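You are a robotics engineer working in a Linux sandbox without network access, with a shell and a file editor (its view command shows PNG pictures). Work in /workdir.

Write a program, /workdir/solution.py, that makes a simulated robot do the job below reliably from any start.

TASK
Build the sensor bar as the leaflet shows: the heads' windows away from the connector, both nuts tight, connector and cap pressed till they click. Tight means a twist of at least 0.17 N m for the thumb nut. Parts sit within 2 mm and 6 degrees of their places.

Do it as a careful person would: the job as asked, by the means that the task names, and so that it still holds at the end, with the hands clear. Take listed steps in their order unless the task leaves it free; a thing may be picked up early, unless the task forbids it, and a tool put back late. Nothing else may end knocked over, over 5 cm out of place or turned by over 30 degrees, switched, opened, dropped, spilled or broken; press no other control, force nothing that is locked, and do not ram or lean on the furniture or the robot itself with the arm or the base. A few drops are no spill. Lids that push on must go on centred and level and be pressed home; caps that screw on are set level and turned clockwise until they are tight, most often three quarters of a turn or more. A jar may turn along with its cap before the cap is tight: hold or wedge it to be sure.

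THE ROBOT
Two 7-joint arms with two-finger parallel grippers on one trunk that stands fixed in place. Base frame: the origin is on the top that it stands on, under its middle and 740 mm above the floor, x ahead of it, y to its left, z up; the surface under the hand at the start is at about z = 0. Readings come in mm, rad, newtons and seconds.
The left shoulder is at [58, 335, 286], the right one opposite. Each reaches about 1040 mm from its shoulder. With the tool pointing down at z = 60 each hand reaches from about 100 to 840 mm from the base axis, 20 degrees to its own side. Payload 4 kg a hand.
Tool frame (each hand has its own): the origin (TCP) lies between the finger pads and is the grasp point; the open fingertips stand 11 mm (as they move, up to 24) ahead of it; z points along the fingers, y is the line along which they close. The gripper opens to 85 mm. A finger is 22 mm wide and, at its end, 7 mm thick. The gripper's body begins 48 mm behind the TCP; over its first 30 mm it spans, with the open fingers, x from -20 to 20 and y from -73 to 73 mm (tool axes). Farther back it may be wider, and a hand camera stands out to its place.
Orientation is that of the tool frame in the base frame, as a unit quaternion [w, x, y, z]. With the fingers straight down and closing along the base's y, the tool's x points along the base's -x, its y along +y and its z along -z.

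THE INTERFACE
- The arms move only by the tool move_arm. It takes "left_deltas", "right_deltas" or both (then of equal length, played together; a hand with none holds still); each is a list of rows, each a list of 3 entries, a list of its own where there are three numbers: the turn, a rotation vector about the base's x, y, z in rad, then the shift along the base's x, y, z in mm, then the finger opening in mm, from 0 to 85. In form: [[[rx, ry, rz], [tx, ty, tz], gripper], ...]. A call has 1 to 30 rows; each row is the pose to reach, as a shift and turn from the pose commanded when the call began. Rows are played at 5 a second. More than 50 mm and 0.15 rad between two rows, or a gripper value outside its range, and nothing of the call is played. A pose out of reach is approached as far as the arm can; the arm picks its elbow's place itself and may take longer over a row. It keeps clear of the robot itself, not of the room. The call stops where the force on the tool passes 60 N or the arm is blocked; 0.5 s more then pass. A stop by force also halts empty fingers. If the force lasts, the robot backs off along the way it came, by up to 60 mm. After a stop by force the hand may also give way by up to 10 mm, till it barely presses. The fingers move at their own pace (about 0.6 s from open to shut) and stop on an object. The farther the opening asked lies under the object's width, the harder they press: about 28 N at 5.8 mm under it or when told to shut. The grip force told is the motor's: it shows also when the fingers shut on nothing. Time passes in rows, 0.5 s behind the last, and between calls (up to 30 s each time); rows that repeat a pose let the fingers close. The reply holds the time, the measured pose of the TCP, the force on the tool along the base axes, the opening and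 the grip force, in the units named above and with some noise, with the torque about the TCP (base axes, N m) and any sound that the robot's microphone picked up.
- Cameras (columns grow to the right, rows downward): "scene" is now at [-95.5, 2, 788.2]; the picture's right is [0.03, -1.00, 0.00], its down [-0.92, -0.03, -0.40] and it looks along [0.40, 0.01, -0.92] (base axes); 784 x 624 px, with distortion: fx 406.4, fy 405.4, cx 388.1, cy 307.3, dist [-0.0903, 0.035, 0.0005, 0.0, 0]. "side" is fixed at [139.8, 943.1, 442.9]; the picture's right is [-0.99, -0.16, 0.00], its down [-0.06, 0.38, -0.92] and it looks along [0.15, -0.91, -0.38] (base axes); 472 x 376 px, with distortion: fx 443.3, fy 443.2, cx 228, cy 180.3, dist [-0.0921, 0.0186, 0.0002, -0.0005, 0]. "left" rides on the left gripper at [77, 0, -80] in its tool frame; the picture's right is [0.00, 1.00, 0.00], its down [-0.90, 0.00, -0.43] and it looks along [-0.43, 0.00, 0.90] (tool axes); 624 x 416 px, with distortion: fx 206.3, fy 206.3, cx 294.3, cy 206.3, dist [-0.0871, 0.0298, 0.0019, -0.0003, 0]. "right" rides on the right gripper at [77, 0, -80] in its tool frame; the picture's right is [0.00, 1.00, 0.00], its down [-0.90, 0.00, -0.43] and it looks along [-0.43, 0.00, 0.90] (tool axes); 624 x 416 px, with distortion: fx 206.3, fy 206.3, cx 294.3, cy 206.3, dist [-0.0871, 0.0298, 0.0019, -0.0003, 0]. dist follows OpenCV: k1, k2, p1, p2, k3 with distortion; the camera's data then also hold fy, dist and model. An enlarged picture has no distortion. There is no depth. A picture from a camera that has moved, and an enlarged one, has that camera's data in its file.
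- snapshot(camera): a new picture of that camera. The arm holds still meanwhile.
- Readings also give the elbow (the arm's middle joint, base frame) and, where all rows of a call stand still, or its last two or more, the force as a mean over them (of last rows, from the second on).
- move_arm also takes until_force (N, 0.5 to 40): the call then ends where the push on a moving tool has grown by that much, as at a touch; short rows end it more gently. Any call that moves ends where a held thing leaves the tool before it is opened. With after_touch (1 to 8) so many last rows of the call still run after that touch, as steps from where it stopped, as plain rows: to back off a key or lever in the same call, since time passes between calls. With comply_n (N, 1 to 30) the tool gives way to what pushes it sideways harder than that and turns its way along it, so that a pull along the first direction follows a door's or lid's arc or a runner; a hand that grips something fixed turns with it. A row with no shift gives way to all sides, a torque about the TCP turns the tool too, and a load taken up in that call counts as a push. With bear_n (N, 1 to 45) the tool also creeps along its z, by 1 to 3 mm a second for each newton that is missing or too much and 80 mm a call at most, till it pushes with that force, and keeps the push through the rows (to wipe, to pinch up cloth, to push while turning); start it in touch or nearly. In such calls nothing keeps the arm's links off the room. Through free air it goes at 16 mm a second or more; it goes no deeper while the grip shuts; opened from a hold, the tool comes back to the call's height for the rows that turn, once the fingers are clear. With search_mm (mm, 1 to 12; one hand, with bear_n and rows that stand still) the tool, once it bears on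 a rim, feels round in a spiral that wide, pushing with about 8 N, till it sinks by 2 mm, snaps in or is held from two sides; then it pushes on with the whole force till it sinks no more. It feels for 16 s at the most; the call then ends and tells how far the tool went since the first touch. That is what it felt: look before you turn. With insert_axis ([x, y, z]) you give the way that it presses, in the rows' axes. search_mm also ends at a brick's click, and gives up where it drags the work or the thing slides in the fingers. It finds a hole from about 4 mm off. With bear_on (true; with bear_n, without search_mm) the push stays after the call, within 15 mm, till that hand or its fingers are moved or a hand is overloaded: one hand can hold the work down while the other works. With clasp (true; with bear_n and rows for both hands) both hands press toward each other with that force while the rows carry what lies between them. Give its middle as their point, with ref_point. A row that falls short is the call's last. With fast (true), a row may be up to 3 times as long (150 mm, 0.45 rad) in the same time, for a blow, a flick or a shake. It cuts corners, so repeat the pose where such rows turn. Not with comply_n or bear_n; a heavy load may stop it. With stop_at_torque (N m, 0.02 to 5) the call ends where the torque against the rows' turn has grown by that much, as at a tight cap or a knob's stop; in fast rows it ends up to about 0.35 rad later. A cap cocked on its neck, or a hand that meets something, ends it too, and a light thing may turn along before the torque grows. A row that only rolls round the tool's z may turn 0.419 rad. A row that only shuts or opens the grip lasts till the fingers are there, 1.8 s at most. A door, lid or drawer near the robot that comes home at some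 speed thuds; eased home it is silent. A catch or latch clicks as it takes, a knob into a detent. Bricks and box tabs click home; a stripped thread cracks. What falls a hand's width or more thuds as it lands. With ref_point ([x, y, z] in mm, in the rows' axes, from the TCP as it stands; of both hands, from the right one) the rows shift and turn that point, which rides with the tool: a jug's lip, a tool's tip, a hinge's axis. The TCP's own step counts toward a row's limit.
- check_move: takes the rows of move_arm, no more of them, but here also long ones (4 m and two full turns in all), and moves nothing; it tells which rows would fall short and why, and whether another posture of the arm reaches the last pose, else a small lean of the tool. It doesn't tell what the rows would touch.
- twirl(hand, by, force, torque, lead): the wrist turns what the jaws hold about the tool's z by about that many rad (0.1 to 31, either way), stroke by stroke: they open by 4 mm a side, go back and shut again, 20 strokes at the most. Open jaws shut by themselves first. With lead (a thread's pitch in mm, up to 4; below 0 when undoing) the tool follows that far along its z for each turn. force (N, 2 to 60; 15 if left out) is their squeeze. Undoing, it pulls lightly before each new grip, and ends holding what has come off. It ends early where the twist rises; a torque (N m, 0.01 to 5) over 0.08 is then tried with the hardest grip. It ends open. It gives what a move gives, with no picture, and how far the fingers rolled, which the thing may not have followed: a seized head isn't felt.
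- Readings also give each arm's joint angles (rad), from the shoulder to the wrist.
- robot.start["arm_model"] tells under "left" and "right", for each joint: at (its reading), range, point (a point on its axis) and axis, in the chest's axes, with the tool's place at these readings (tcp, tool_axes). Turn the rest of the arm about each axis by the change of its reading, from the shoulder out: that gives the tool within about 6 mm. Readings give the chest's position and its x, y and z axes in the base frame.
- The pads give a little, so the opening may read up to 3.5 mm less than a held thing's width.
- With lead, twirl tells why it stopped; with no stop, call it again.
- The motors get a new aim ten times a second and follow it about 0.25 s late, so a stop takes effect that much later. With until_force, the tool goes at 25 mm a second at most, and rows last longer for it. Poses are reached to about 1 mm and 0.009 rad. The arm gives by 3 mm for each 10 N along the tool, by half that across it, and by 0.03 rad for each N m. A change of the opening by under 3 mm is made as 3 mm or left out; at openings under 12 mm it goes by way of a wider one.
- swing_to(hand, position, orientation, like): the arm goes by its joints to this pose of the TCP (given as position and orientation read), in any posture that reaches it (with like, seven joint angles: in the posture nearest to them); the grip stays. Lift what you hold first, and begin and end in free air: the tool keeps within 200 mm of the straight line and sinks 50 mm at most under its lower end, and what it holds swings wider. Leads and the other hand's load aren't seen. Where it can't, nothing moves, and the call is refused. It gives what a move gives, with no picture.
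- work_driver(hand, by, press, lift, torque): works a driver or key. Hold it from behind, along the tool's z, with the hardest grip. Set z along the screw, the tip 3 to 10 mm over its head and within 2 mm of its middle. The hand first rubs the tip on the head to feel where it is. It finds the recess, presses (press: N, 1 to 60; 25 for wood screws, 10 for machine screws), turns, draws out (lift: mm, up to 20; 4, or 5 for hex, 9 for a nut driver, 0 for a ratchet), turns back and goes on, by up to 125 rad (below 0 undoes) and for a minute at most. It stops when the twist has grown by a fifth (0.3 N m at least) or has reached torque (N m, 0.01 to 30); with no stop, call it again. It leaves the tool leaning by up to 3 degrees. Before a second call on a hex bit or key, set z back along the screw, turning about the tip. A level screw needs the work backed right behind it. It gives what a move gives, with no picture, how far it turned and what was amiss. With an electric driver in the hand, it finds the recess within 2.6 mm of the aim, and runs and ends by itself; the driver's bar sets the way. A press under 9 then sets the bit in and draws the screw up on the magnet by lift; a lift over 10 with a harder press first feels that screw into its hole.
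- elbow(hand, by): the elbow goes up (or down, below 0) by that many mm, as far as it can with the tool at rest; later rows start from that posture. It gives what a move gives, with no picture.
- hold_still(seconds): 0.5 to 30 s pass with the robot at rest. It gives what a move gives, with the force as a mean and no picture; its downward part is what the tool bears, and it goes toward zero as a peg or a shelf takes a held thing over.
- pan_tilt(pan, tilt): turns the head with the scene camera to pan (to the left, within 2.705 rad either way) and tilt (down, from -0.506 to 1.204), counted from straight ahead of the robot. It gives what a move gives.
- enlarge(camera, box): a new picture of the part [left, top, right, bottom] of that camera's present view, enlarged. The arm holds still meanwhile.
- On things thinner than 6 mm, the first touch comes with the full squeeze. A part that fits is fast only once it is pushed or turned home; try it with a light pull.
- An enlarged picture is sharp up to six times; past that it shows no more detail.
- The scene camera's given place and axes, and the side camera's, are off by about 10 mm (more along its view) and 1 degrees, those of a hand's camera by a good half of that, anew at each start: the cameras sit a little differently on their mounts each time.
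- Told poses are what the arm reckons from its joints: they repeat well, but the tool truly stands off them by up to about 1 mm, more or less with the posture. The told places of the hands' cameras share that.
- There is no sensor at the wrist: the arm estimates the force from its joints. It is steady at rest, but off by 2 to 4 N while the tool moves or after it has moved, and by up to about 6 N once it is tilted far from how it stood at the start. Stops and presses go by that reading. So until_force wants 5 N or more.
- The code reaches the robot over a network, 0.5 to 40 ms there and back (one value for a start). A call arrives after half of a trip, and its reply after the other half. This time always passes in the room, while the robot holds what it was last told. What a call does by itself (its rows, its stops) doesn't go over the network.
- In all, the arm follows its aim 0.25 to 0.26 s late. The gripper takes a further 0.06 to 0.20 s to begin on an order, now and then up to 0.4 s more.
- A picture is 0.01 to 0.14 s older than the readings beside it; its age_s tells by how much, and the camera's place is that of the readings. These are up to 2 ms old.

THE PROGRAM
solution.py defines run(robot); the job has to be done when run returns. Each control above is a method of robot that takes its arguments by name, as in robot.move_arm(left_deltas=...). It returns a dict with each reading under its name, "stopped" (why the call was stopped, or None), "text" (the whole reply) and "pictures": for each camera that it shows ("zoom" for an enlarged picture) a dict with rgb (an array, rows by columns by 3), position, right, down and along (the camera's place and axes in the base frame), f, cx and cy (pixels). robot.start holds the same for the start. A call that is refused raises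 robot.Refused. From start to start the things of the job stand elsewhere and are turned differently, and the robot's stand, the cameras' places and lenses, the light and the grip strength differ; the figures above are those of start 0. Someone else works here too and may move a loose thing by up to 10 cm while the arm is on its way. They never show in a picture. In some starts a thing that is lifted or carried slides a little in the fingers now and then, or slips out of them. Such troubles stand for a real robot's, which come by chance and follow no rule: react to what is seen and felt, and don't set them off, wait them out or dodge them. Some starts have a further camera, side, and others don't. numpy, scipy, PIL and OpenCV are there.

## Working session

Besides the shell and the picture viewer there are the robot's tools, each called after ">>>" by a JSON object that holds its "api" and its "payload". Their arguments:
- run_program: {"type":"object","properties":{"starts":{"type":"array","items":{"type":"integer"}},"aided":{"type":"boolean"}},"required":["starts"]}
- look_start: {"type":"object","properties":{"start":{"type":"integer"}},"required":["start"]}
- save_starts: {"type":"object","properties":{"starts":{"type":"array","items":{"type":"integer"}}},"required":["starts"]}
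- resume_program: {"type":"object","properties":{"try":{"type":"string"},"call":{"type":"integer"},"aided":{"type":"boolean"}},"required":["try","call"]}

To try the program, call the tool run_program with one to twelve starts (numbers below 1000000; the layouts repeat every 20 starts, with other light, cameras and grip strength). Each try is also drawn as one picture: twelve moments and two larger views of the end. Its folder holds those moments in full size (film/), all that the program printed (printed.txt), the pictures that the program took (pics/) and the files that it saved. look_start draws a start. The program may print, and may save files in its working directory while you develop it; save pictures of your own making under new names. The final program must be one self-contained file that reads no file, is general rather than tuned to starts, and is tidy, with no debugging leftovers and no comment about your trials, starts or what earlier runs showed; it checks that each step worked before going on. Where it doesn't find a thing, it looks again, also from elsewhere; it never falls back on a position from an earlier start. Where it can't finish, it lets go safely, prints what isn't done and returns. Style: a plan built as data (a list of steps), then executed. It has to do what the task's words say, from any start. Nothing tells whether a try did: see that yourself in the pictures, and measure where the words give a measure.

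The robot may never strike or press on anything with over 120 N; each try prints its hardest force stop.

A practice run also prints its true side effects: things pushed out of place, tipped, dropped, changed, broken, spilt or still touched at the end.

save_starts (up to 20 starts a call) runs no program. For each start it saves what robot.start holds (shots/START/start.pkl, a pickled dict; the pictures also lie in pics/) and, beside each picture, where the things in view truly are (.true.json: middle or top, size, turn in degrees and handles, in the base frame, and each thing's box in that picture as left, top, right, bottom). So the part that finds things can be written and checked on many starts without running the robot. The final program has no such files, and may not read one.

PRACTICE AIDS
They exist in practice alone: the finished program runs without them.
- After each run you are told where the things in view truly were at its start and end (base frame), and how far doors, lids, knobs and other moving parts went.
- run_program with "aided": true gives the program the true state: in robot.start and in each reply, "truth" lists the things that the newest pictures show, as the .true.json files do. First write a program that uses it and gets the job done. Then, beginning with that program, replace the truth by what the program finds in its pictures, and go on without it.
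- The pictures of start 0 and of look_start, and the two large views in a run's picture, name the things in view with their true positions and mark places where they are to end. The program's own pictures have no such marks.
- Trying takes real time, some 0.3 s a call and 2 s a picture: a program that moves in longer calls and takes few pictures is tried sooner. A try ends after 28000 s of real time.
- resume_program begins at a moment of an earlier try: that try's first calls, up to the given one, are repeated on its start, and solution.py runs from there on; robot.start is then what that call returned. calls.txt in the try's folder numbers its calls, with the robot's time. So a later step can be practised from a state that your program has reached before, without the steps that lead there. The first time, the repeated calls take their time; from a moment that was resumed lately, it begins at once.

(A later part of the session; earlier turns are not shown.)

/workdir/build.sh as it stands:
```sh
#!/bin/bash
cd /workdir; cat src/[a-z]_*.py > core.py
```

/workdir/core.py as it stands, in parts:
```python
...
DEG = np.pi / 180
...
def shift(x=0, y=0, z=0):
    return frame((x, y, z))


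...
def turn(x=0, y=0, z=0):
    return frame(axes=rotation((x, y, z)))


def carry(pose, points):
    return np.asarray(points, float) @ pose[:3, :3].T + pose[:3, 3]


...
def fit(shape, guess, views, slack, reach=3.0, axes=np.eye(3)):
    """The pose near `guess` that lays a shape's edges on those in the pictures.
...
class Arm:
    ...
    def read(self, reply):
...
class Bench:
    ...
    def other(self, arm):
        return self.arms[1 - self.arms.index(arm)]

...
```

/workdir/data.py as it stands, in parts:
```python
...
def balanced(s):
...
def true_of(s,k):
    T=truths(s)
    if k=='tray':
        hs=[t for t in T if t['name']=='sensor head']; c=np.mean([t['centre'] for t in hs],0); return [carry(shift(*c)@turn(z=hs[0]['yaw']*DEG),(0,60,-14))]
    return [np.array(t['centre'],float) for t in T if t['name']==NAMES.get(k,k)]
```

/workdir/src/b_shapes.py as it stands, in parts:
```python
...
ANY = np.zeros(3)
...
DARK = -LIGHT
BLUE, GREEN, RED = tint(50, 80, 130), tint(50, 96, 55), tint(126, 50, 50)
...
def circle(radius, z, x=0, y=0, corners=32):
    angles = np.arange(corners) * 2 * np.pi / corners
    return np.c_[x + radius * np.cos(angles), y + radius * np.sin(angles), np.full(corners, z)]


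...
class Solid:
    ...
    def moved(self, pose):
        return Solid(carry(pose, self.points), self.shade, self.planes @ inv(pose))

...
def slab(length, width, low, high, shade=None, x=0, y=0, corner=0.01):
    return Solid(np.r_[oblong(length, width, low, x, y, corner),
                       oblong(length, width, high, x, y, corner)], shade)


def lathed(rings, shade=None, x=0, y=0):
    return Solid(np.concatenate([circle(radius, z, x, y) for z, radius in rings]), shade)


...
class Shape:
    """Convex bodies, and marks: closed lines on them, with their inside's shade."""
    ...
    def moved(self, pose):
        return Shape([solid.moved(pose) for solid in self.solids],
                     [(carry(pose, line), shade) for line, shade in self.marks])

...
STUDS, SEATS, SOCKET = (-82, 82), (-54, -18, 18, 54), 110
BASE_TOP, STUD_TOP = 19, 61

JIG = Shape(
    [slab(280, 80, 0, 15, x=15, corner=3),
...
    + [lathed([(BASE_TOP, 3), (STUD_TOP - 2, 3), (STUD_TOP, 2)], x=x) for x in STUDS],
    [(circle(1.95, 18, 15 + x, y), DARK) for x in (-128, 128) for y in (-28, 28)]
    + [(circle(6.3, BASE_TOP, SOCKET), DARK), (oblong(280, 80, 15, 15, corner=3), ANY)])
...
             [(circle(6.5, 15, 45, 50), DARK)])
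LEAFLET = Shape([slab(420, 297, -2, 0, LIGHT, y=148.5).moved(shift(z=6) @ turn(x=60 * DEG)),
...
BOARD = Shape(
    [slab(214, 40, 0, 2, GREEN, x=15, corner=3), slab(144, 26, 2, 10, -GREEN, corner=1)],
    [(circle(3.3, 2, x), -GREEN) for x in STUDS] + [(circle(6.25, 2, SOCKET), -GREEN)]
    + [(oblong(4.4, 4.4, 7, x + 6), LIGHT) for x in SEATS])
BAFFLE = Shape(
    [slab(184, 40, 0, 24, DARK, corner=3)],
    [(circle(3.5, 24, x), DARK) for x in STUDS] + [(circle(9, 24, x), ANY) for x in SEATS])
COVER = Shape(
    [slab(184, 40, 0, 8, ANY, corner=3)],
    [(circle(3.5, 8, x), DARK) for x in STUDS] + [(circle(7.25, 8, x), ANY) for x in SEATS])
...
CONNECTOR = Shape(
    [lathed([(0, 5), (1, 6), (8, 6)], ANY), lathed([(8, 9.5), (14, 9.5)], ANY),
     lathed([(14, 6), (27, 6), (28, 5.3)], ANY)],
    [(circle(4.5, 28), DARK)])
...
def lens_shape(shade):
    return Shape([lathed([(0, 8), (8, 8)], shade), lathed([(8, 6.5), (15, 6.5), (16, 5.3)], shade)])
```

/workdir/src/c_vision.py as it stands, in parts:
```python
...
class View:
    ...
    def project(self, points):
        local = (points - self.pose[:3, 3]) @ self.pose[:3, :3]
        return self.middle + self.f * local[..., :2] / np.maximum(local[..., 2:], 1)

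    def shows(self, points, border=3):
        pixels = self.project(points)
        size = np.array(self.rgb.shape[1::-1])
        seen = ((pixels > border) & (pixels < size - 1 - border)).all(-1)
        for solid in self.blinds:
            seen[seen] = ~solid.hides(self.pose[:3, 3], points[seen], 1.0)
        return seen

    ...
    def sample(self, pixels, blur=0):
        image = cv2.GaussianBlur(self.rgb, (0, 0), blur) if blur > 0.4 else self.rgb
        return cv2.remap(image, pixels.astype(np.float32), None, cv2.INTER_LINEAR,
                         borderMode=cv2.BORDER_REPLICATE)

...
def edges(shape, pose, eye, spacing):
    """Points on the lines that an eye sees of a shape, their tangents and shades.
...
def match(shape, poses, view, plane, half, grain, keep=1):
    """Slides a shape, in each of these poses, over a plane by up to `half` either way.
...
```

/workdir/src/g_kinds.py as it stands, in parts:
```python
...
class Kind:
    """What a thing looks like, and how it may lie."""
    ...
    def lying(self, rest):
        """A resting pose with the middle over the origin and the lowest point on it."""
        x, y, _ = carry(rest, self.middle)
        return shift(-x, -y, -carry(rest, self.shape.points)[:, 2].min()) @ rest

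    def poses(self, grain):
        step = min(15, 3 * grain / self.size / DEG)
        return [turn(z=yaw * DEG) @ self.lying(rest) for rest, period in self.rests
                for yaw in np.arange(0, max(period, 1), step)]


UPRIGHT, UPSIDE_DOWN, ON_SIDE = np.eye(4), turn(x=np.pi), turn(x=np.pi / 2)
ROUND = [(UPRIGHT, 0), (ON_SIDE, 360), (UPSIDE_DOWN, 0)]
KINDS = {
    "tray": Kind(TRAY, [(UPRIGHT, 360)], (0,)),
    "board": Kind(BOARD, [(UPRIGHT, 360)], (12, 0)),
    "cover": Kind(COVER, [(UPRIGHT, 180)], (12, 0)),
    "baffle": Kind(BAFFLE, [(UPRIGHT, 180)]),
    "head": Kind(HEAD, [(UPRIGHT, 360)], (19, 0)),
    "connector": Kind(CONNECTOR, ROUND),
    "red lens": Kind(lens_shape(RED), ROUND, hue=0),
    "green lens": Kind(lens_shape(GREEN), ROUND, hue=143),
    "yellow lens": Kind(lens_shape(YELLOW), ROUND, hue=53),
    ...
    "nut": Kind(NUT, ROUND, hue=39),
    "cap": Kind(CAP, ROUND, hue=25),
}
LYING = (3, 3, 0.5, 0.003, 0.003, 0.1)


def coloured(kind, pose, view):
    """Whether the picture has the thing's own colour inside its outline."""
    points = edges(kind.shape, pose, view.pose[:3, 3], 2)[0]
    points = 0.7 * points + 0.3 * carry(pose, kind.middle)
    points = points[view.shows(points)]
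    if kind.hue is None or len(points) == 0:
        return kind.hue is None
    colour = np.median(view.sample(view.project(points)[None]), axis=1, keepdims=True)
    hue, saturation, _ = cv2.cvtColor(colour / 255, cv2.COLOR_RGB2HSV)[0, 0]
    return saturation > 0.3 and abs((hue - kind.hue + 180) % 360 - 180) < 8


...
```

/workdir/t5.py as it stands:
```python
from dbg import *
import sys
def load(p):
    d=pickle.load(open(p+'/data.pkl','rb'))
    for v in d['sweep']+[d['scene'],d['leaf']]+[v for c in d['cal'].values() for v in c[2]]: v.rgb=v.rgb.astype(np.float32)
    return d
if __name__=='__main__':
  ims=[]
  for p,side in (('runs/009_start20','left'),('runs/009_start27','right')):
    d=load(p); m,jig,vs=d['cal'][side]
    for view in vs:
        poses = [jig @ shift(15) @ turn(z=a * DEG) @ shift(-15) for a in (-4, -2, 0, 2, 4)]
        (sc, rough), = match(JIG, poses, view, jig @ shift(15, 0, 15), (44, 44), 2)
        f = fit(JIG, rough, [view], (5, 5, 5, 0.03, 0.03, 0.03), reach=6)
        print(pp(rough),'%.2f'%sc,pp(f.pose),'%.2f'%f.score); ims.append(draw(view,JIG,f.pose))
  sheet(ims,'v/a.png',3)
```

View /workdir/v/a.png

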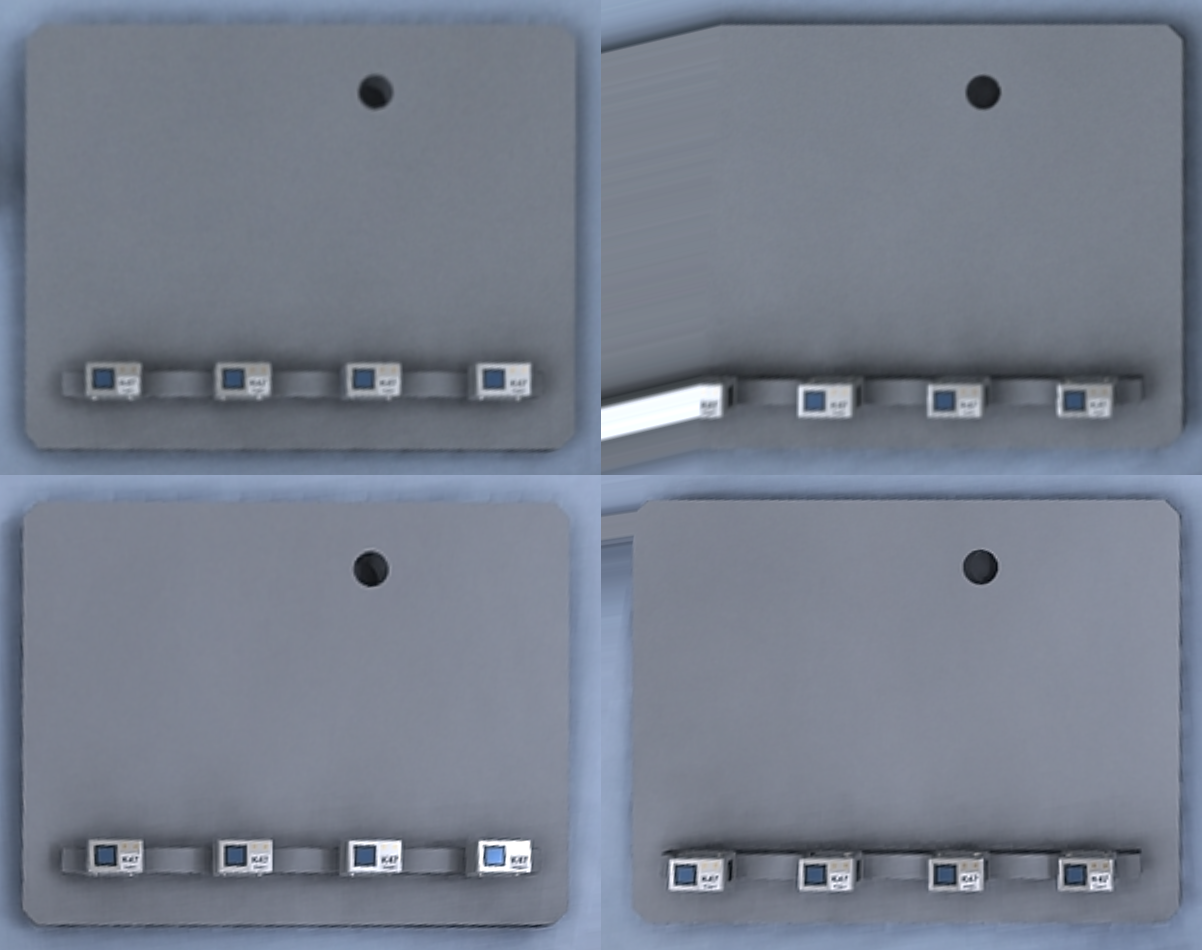

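```bash
cd /workdir && python3 - <<'EOF'
p='src/b_shapes.py'; s=open(p).read()
s=s.replace("TRAY = Shape([slab(220, 170, 0, 15, ANY, corner=6), slab(190, 8, 15, 19, y=-60)],\n             [(circle(6.5, 15, 45, 50), DARK)])",
"TRAY = Shape([slab(220, 170, 0, 15, -BLUE, corner=6), slab(190, 8, 15, 19, y=-58)],\n             [(circle(6.5, 15, 30, 58), DARK)])\nRACK = Shape([slab(144, 80, -12, 0)])       # what board and cover each lie on")
s=s.replace("lathed([(0, 8), (8, 8)], shade), lathed([(8, 6.5), (15, 6.5), (16, 5.3)], shade)","lathed([(0, 8.1), (8.5, 8.1)], shade),\n                  lathed([(8.5, 6.6), (15.1, 6.6), (16, 5.7)], shade)")
s=s.replace("BASE_TOP, STUD_TOP = 19, 61","BASE_TOP, STUD_TOP = 19, 60")
open(p,'w').write(s)
p='src/g_kinds.py'; s=open(p).read()
a=s.index('def coloured(')
s=s[:a]+'''def has_hue(colours, hue):
    hsv = cv2.cvtColor(colours / 255, cv2.COLOR_RGB2HSV)
    return (hsv[..., 1] > 0.3) & (abs((hsv[..., 0] - hue + 180) % 360 - 180) < 8)


def coloured(kind, pose, view):
    """Whether the picture has the thing's own colour inside its outline."""
    points = edges(kind.shape, pose, view.pose[:3, 3], 2)[0]
    points = 0.7 * points + 0.3 * carry(pose, kind.middle)
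    points = points[view.shows(points)]
    return len(points) > 0 and has_hue(view.sample(view.project(points)[None]), kind.hue).mean() > 0.5


def spot(kind, view, place, half, level, keep, rests=None):
    """Rough poses of a kind of thing at this level, within `half` of a place, with scores."""
    if kind.hue is not None and has_hue(view.rgb[::2, ::2], kind.hue).sum() < 10:
        return []
    grain = 3.0 if kind.size > 100 else 1.5
    floor = shift(place[0], place[1], level)
    plane = floor @ shift(z=kind.middle[2])
    found = []
    for rest in rests or kind.rests:
        poses = [floor @ pose for pose in kind.poses(rest, grain)]
        found += match(kind.shape, poses, view, plane, half, grain, keep)
    return [(score, pose) for score, pose in found
            if score > 0.3 and (kind.hue is None or coloured(kind, pose, view))]


def confirm(kind, rough, views, count):
    """The best few fits among rough poses, each for a thing of its own."""
    fits = []
    for score, pose in sorted(rough, key=lambda item: -item[0])[:4 * count + 3]:
        seeing = [view for view in views if view.shows(carry(pose, kind.shape.points)).mean() > 0.3]
        if seeing:
            found = fit(kind.shape, pose, seeing, LYING, 5 if kind.size > 100 else 2.5)
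            found.score = (score + 2 * found.score * min(1, found.sight * len(seeing))) / 3
            fits.append(found)
    best = []
    for found in sorted(fits, key=lambda found: -found.score):
        if all(norm(carry(found.pose, kind.middle) - carry(other.pose, kind.middle)) > 12 for other in best):
            best.append(found)
    return best
'''
s=s.replace('''    def poses(self, grain):
        step = min(15, 3 * grain / self.size / DEG)
        return [turn(z=yaw * DEG) @ self.lying(rest) for rest, period in self.rests
                for yaw in np.arange(0, max(period, 1), step)]''','''    def poses(self, rest, grain):
        step = min(15, 4 * grain / self.size / DEG)
        return [turn(z=yaw * DEG) @ self.lying(rest[0]) for yaw in np.arange(0, max(rest[1], 1), step)]''')
s=s.replace('''    "tray": Kind(TRAY, [(UPRIGHT, 360)], (0,)),
    "board": Kind(BOARD, [(UPRIGHT, 360)], (12, 0)),
    "cover": Kind(COVER, [(UPRIGHT, 180)], (12, 0)),
    "baffle": Kind(BAFFLE, [(UPRIGHT, 180)]),
''','''    "baffle": Kind(BAFFLE, [(UPRIGHT, 180)]),
    "board": Kind(BOARD, [(UPRIGHT, 360)], (12, 0)),
    "cover": Kind(COVER, [(UPRIGHT, 180)], (12, 0)),
    "tray": Kind(TRAY, [(UPRIGHT, 360)], (0,)),
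''').replace('''    "connector": Kind(CONNECTOR, ROUND),
''','').replace('''hue=25),
''','''hue=25),
    "connector": Kind(CONNECTOR, ROUND),
''')
open(p,'w').write(s)
EOF
./build.sh; cat > t9.py <<'EOF'
from data import *
cv2.setNumThreads(1)
out={}
for s in map(int,sys.argv[2:]):
    d=balanced(s); tt={}; V=d['sweep']
    def mask(shape,pose):
        for v in V: v.blinds+=shape.moved(pose).solids
    mask(JIG,d['cal']['left'][1])
    for k,kind in KINDS.items():
        t=time.time(); T=true_of(s,k); n=len(T)
        rough=[r for v in V for r in spot(kind,v,v.cell,(190,280),kind.levels[0],n+1,[kind.rests[1]] if k=='connector' else None)]
        F=confirm(kind,rough,V,n)
        for f in F:
            c=carry(f.pose,kind.middle); e=[norm((c-x)[:2]) for x in T]
            out.setdefault(k,[]).append((s,0,int(np.argmin(e)),min(e),f.score,f.pose))
        for f in F[:n]:
            mask(kind.shape,f.pose)
            if k in('board','cover'): mask(RACK,f.pose@shift(kind.middle[0]))
        tt[k]=round(time.time()-t,1)
    print(s,round(d['lscore'],2),tt if s<2 else '',flush=True,end=' ')
pickle.dump(out,open(sys.argv[1],'wb'))
EOF
cat > t10.py <<'EOF'
from data import *
O={}
for f in ('/tmp/o1.pkl','/tmp/o2.pkl'):
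    for k,v in pickle.load(open(f,'rb')).items(): O.setdefault(k,[]).extend(v)
for k,L in O.items():
        tb=[];fb=[];mg=[]; sc=lambda r:r[4]
        for s in range(20):
            n={'head':4,'nut':2}.get(k,1)
            t=min(max([sc(r) for r in L if r[0]==s and r[2]==j and r[3]<5]+[0]) for j in range(n)); f=max([sc(r) for r in L if r[0]==s and r[3]>12]+[0])
            tb.append(t);fb.append(f);mg.append(t-f)
        print('%-12s'%k,'true',np.percentile(tb,[0,10,50]),'false',np.percentile(fb,[50,90,100]),'margin',np.percentile(mg,[0,10,50]),'worst',np.argsort(mg)[:3],'err',np.percentile([r[3] for r in L if r[3]<12],[50,100]),'notup',[r[0] for r in L if r[3]<12 and r[5][2,2]<.9][:8])
EOF
export OMP_NUM_THREADS=1 OPENBLAS_NUM_THREADS=1; time (python3 t9.py /tmp/o1.pkl 0 2 4 6 8 10 12 14 16 18 & python3 t9.py /tmp/o2.pkl 1 3 5 7 9 11 13 15 17 19; wait); python3 t10.py
```

```text
1 0.92 {'baffle': 1.9, 'board': 4.1, 'cover': 1.7, 'tray': 2.7, 'head': 3.4, 'red lens': 1.2, 'green lens': 2.2, 'yellow lens': 1.4, 'purple lens': 2.0, 'nut': 3.8, 'cap': 1.5, 'connector': 3.1} 0 0.92 {'baffle': 1.9, 'board': 3.9, 'cover': 1.8, 'tray': 2.5, 'head': 3.5, 'red lens': 1.0, 'green lens': 2.6, 'yellow lens': 1.8, 'purple lens': 1.3, 'nut': 3.9, 'cap': 2.1, 'connector': 3.4} 3 0.98  2 0.84  4 0.9  5 0.98  7 0.44  6 0.53  9 0.93  8 0.97  11 0.98  10 0.97  13 0.84  12 0.92  15 0.94  14 0.92  16 0.97  17 0.98  18 0.97  19 0.83  baffle       true [0.66 0.75 0.84] false [0.6  0.66 0.66] margin [0.14 0.18 0.24] worst [18 17 10] err [0.73 2.38] notup []
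board        true [0.55 0.63 0.78] false [0.62 0.66 0.67] margin [0.08 0.12 0.14] worst [10  2  0] err [0.89 2.81] notup []
cover        true [0.6  0.7  0.82] false [0.56 0.63 0.64] margin [0.18 0.2  0.26] worst [15  0  2] err [0.92 1.95] notup []
tray         true [0.45 0.46 0.55] false [0.28 0.35 0.4 ] margin [0.08 0.23 0.29] worst [ 6 10  3] err [0.68 1.59] notup []
head         true [0.53 0.54 0.66] false [0.43 0.5  0.55] margin [0.09 0.13 0.22] worst [14  0  8] err [0.82 3.35] notup []
red lens     true [0.71 0.73 0.79] false [0. 0. 0.] margin [0.71 0.73 0.79] worst [0 8 6] err [0.85 1.65] notup [6, 1]
green lens   true [0.59 0.62 0.69] false [0. 0. 0.] margin [0.59 0.62 0.69] worst [ 5  2 18] err [0.91 2.1 ] notup [2, 18, 5, 15]
yellow lens  true [0.68 0.73 0.81] false [0.   0.04 0.51] margin [0.32 0.65 0.81] worst [18 16  2] err [0.74 2.16] notup [15]
purple lens  true [0.52 0.53 0.58] false [0. 0. 0.] margin [0.52 0.53 0.58] worst [18  3 14] err [0.88 2.77] notup [2, 12, 14, 16, 3, 9, 17, 19]
nut          true [0.7  0.72 0.77] false [0. 0. 0.] margin [0.7  0.72 0.77] worst [16  7  0] err [0.69 2.04] notup [6, 8, 5, 13, 17, 19]
cap          true [0.75 0.77 0.83] false [0. 0. 0.] margin [0.75 0.77 0.83] worst [3 8 0] err [0.91 1.75] notup [0, 12, 14, 16, 1, 3, 9, 13]
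connector    true [0. 0. 0.] false [0.3  0.35 0.37] margin [-0.36 -0.34 -0.3 ] worst [ 6 16  9] err [ 6.56 11.12] notup [0, 4, 8, 8, 16, 18, 18, 9]
real	5m21.273s
user	10m26.739s
sys	0m4.455s
```

```bash
cd /workdir; ls; ls src runs; cat build.sh; wc -l src/*; cat src/a_head.py src/b_shapes.py
```

```text
E5.pkl
__pycache__
ba.py
ba2.py
build.sh
core.py
data.py
dbg.py
dev.py
dump.py
geo.py
kin.py
m1.py
m2.py
pics
runs
sheet.py
shots
solution.py
src
start0
t1.py
t10.py
t11.py
t12.py
t2.py
t3.py
t4.py
t5.py
t6.py
t7.py
t8.py
t9.py
v
runs:
001_start0
003_start0
004_start0
005_start0
006_start0
007_start4
008_start0
008_start7
009_start20
009_start27
010_start40
010_start41
010_start42
010_start43
010_start44
010_start45
010_start46
010_start47
010_start48
010_start49
011_start50
011_start51
011_start52
011_start53
011_start54
011_start55
011_start56
011_start57
011_start58
011_start59

src:
a_head.py
b_shapes.py
c_vision.py
d_arm.py
e_room.py
f_bench.py
g_kinds.py
#!/bin/bash
cd /workdir; cat src/[a-z]_*.py > core.py
   76 src/a_head.py
  121 src/b_shapes.py
  199 src/c_vision.py
  200 src/d_arm.py
   73 src/e_room.py
  125 src/f_bench.py
   87 src/g_kinds.py
  881 total
"""Builds the sensor bar with two arms.

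Parts are found by matching their shapes to the pictures, taken with a grasp
that is planned against what stands around, measured in the fingers, and set in
under force control. Lengths are in mm, angles in rad, poses are 4 x 4 frames.
"""
import functools
import itertools
from dataclasses import dataclass, field

import cv2
import numpy as np
from numpy.linalg import inv, norm
from scipy.ndimage import gaussian_filter1d, maximum_filter
from scipy.optimize import least_squares
from scipy.spatial import ConvexHull
from scipy.spatial.transform import Rotation

DEG = np.pi / 180


class Trouble(Exception):
    """A move or a check has failed; the step may be tried again."""


# ---------------------------------------------------------------- frames

def frame(place=(0, 0, 0), axes=None):
    pose = np.eye(4)
    pose[:3, 3] = place
    if axes is not None:
        pose[:3, :3] = axes
    return pose


def shift(x=0, y=0, z=0):
    return frame((x, y, z))


def rotation(vector):
    return cv2.Rodrigues(np.array(vector, float))[0]


def rotvec(axes):
    return Rotation.from_matrix(axes[:3, :3]).as_rotvec()


def turn(x=0, y=0, z=0):
    return frame(axes=rotation((x, y, z)))


def carry(pose, points):
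    return np.asarray(points, float) @ pose[:3, :3].T + pose[:3, 3]


def nudge(pose, step):
    """The pose shifted by step[:3] and turned about its origin by step[3:]."""
    return frame(pose[:3, 3] + step[:3], rotation(step[3:]) @ pose[:3, :3])


def between(start, end):
    """The step that nudges start into end."""
    return np.r_[end[:3, 3] - start[:3, 3], rotvec(end[:3, :3] @ start[:3, :3].T)]


def apart(one, other):
    return norm(one[:3, 3] - other[:3, 3])


def heading(pose, axis=0):
    return np.arctan2(pose[1, axis], pose[0, axis])


def unit(vectors):
    return vectors / (norm(vectors, axis=-1, keepdims=True) + 1e-9)


# ---------------------------------------------------------------- shapes

def tint(red, green, blue):
    """The way in colour space from grey to this colour; it counts twice as much as light."""
    colour = np.array([red, green, blue], float)
    return 2 * unit(colour - colour.mean())


ANY = np.zeros(3)
LIGHT = unit(np.ones(3))
DARK = -LIGHT
BLUE, GREEN, RED = tint(50, 80, 130), tint(50, 96, 55), tint(126, 50, 50)
YELLOW, PURPLE = tint(144, 128, 55), tint(88, 55, 112)
ORANGE, BRASS = tint(183, 103, 42), tint(137, 107, 41)
MAT = np.array([135, 150, 175])     # the bench's colour, by which pictures are balanced


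def circle(radius, z, x=0, y=0, corners=32):
    angles = np.arange(corners) * 2 * np.pi / corners
    return np.c_[x + radius * np.cos(angles), y + radius * np.sin(angles), np.full(corners, z)]


def oblong(length, width, z, x=0, y=0, corner=0.01):
    a, b, c = length / 2, width / 2, corner
    half = np.array([[a, c - b], [a, b - c], [a - c, b], [c - a, b]])
    return np.c_[np.r_[half, -half] + (x, y), np.full(8, z)]


class Solid:
    """A convex body. Its outline differs from what lies behind by `shade`."""

    def __init__(self, points, shade=None, planes=None):
        self.points, self.shade, self.planes = np.asarray(points, float), shade, planes
        if planes is None:
            self.planes = np.unique(ConvexHull(self.points).equations.round(5), axis=0)

    def moved(self, pose):
        return Solid(carry(pose, self.points), self.shade, self.planes @ inv(pose))

    def hides(self, eye, points, grown):
        """Which of the points lie behind this body, seen from the eye."""
        height = self.planes[:, :3] @ eye + self.planes[:, 3] - grown
        slope = self.planes[:, :3] @ (points - eye).T + 1e-12
        cross = -height[:, None] / slope
        enters = np.where(slope < 0, cross, 0).max(0)
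        leaves = np.where(slope > 0, cross, 1).min(0)
        return enters < leaves

    def distance(self, points):
        """How far outside the points are, at least."""
        return (self.planes[:, :3] @ points.T + self.planes[:, 3:]).max(0)


def slab(length, width, low, high, shade=None, x=0, y=0, corner=0.01):
    return Solid(np.r_[oblong(length, width, low, x, y, corner),
                       oblong(length, width, high, x, y, corner)], shade)


def lathed(rings, shade=None, x=0, y=0):
    return Solid(np.concatenate([circle(radius, z, x, y) for z, radius in rings]), shade)


@dataclass
class Shape:
    """Convex bodies, and marks: closed lines on them, with their inside's shade."""
    solids: list
    marks: list = field(default_factory=list)

    def moved(self, pose):
        return Shape([solid.moved(pose) for solid in self.solids],
                     [(carry(pose, line), shade) for line, shade in self.marks])

    def __add__(self, other):
        return Shape(self.solids + other.solids, self.marks + other.marks)

    @property
    def points(self):
        return np.concatenate([solid.points for solid in self.solids])


# The bar's frame: x along it toward the connector, from midway between the studs.
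STUDS, SEATS, SOCKET = (-82, 82), (-54, -18, 18, 54), 110
BASE_TOP, STUD_TOP = 19, 60

JIG = Shape(
    [slab(280, 80, 0, 15, x=15, corner=3),
     Solid(np.r_[oblong(224.6, 46.4, 15, 15), oblong(222, 44, BASE_TOP, 15, corner=3)], unit(BLUE / 2 + DARK))]
    + [lathed([(BASE_TOP, 3), (STUD_TOP - 2, 3), (STUD_TOP, 2)], x=x) for x in STUDS],
    [(circle(1.95, 18, 15 + x, y), DARK) for x in (-128, 128) for y in (-28, 28)]
    + [(circle(6.3, BASE_TOP, SOCKET), DARK), (oblong(280, 80, 15, 15, corner=3), ANY)])
TRAY = Shape([slab(220, 170, 0, 15, -BLUE, corner=6), slab(190, 8, 15, 19, y=-58)],
             [(circle(6.5, 15, 30, 58), DARK)])
RACK = Shape([slab(144, 80, -12, 0)])       # what board and cover each lie on
LEAFLET = Shape([slab(420, 297, -2, 0, LIGHT, y=148.5).moved(shift(z=6) @ turn(x=60 * DEG)),
                 Solid([(x, y, z) for x in (-209, 209) for y, z in ((3, 0), (150, 258), (193, 0))])])
BOARD = Shape(
    [slab(214, 40, 0, 2, GREEN, x=15, corner=3), slab(144, 26, 2, 10, -GREEN, corner=1)],
    [(circle(3.3, 2, x), -GREEN) for x in STUDS] + [(circle(6.25, 2, SOCKET), -GREEN)]
    + [(oblong(4.4, 4.4, 7, x + 6), LIGHT) for x in SEATS])
BAFFLE = Shape(
    [slab(184, 40, 0, 24, DARK, corner=3)],
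    [(circle(3.5, 24, x), DARK) for x in STUDS] + [(circle(9, 24, x), ANY) for x in SEATS])
COVER = Shape(
    [slab(184, 40, 0, 8, ANY, corner=3)],
    [(circle(3.5, 8, x), DARK) for x in STUDS] + [(circle(7.25, 8, x), ANY) for x in SEATS])
HEAD = Shape(
    [slab(20.6, 12.6, 0, 10, ANY, corner=0.4)],
    [(oblong(8.8, 8.2, 10, -4), DARK), (oblong(7.5, 6.3, 10, 5.6, -2.2), LIGHT)])
CONNECTOR = Shape(
    [lathed([(0, 5), (1, 6), (8, 6)], ANY), lathed([(8, 9.5), (14, 9.5)], ANY),
     lathed([(14, 6), (27, 6), (28, 5.3)], ANY)],
    [(circle(4.5, 28), DARK)])
NUT = Shape([lathed([(0, 11.6), (14, 11.6)], BRASS)], [(circle(3.4, 14), DARK)])
CAP = Shape([lathed([(0, 8.5), (13, 8.5), (14, 7.6)], ORANGE)])


def lens_shape(shade):
    return Shape([lathed([(0, 8.1), (8.5, 8.1)], shade),
                  lathed([(8.5, 6.6), (15.1, 6.6), (16, 5.7)], shade)])
```

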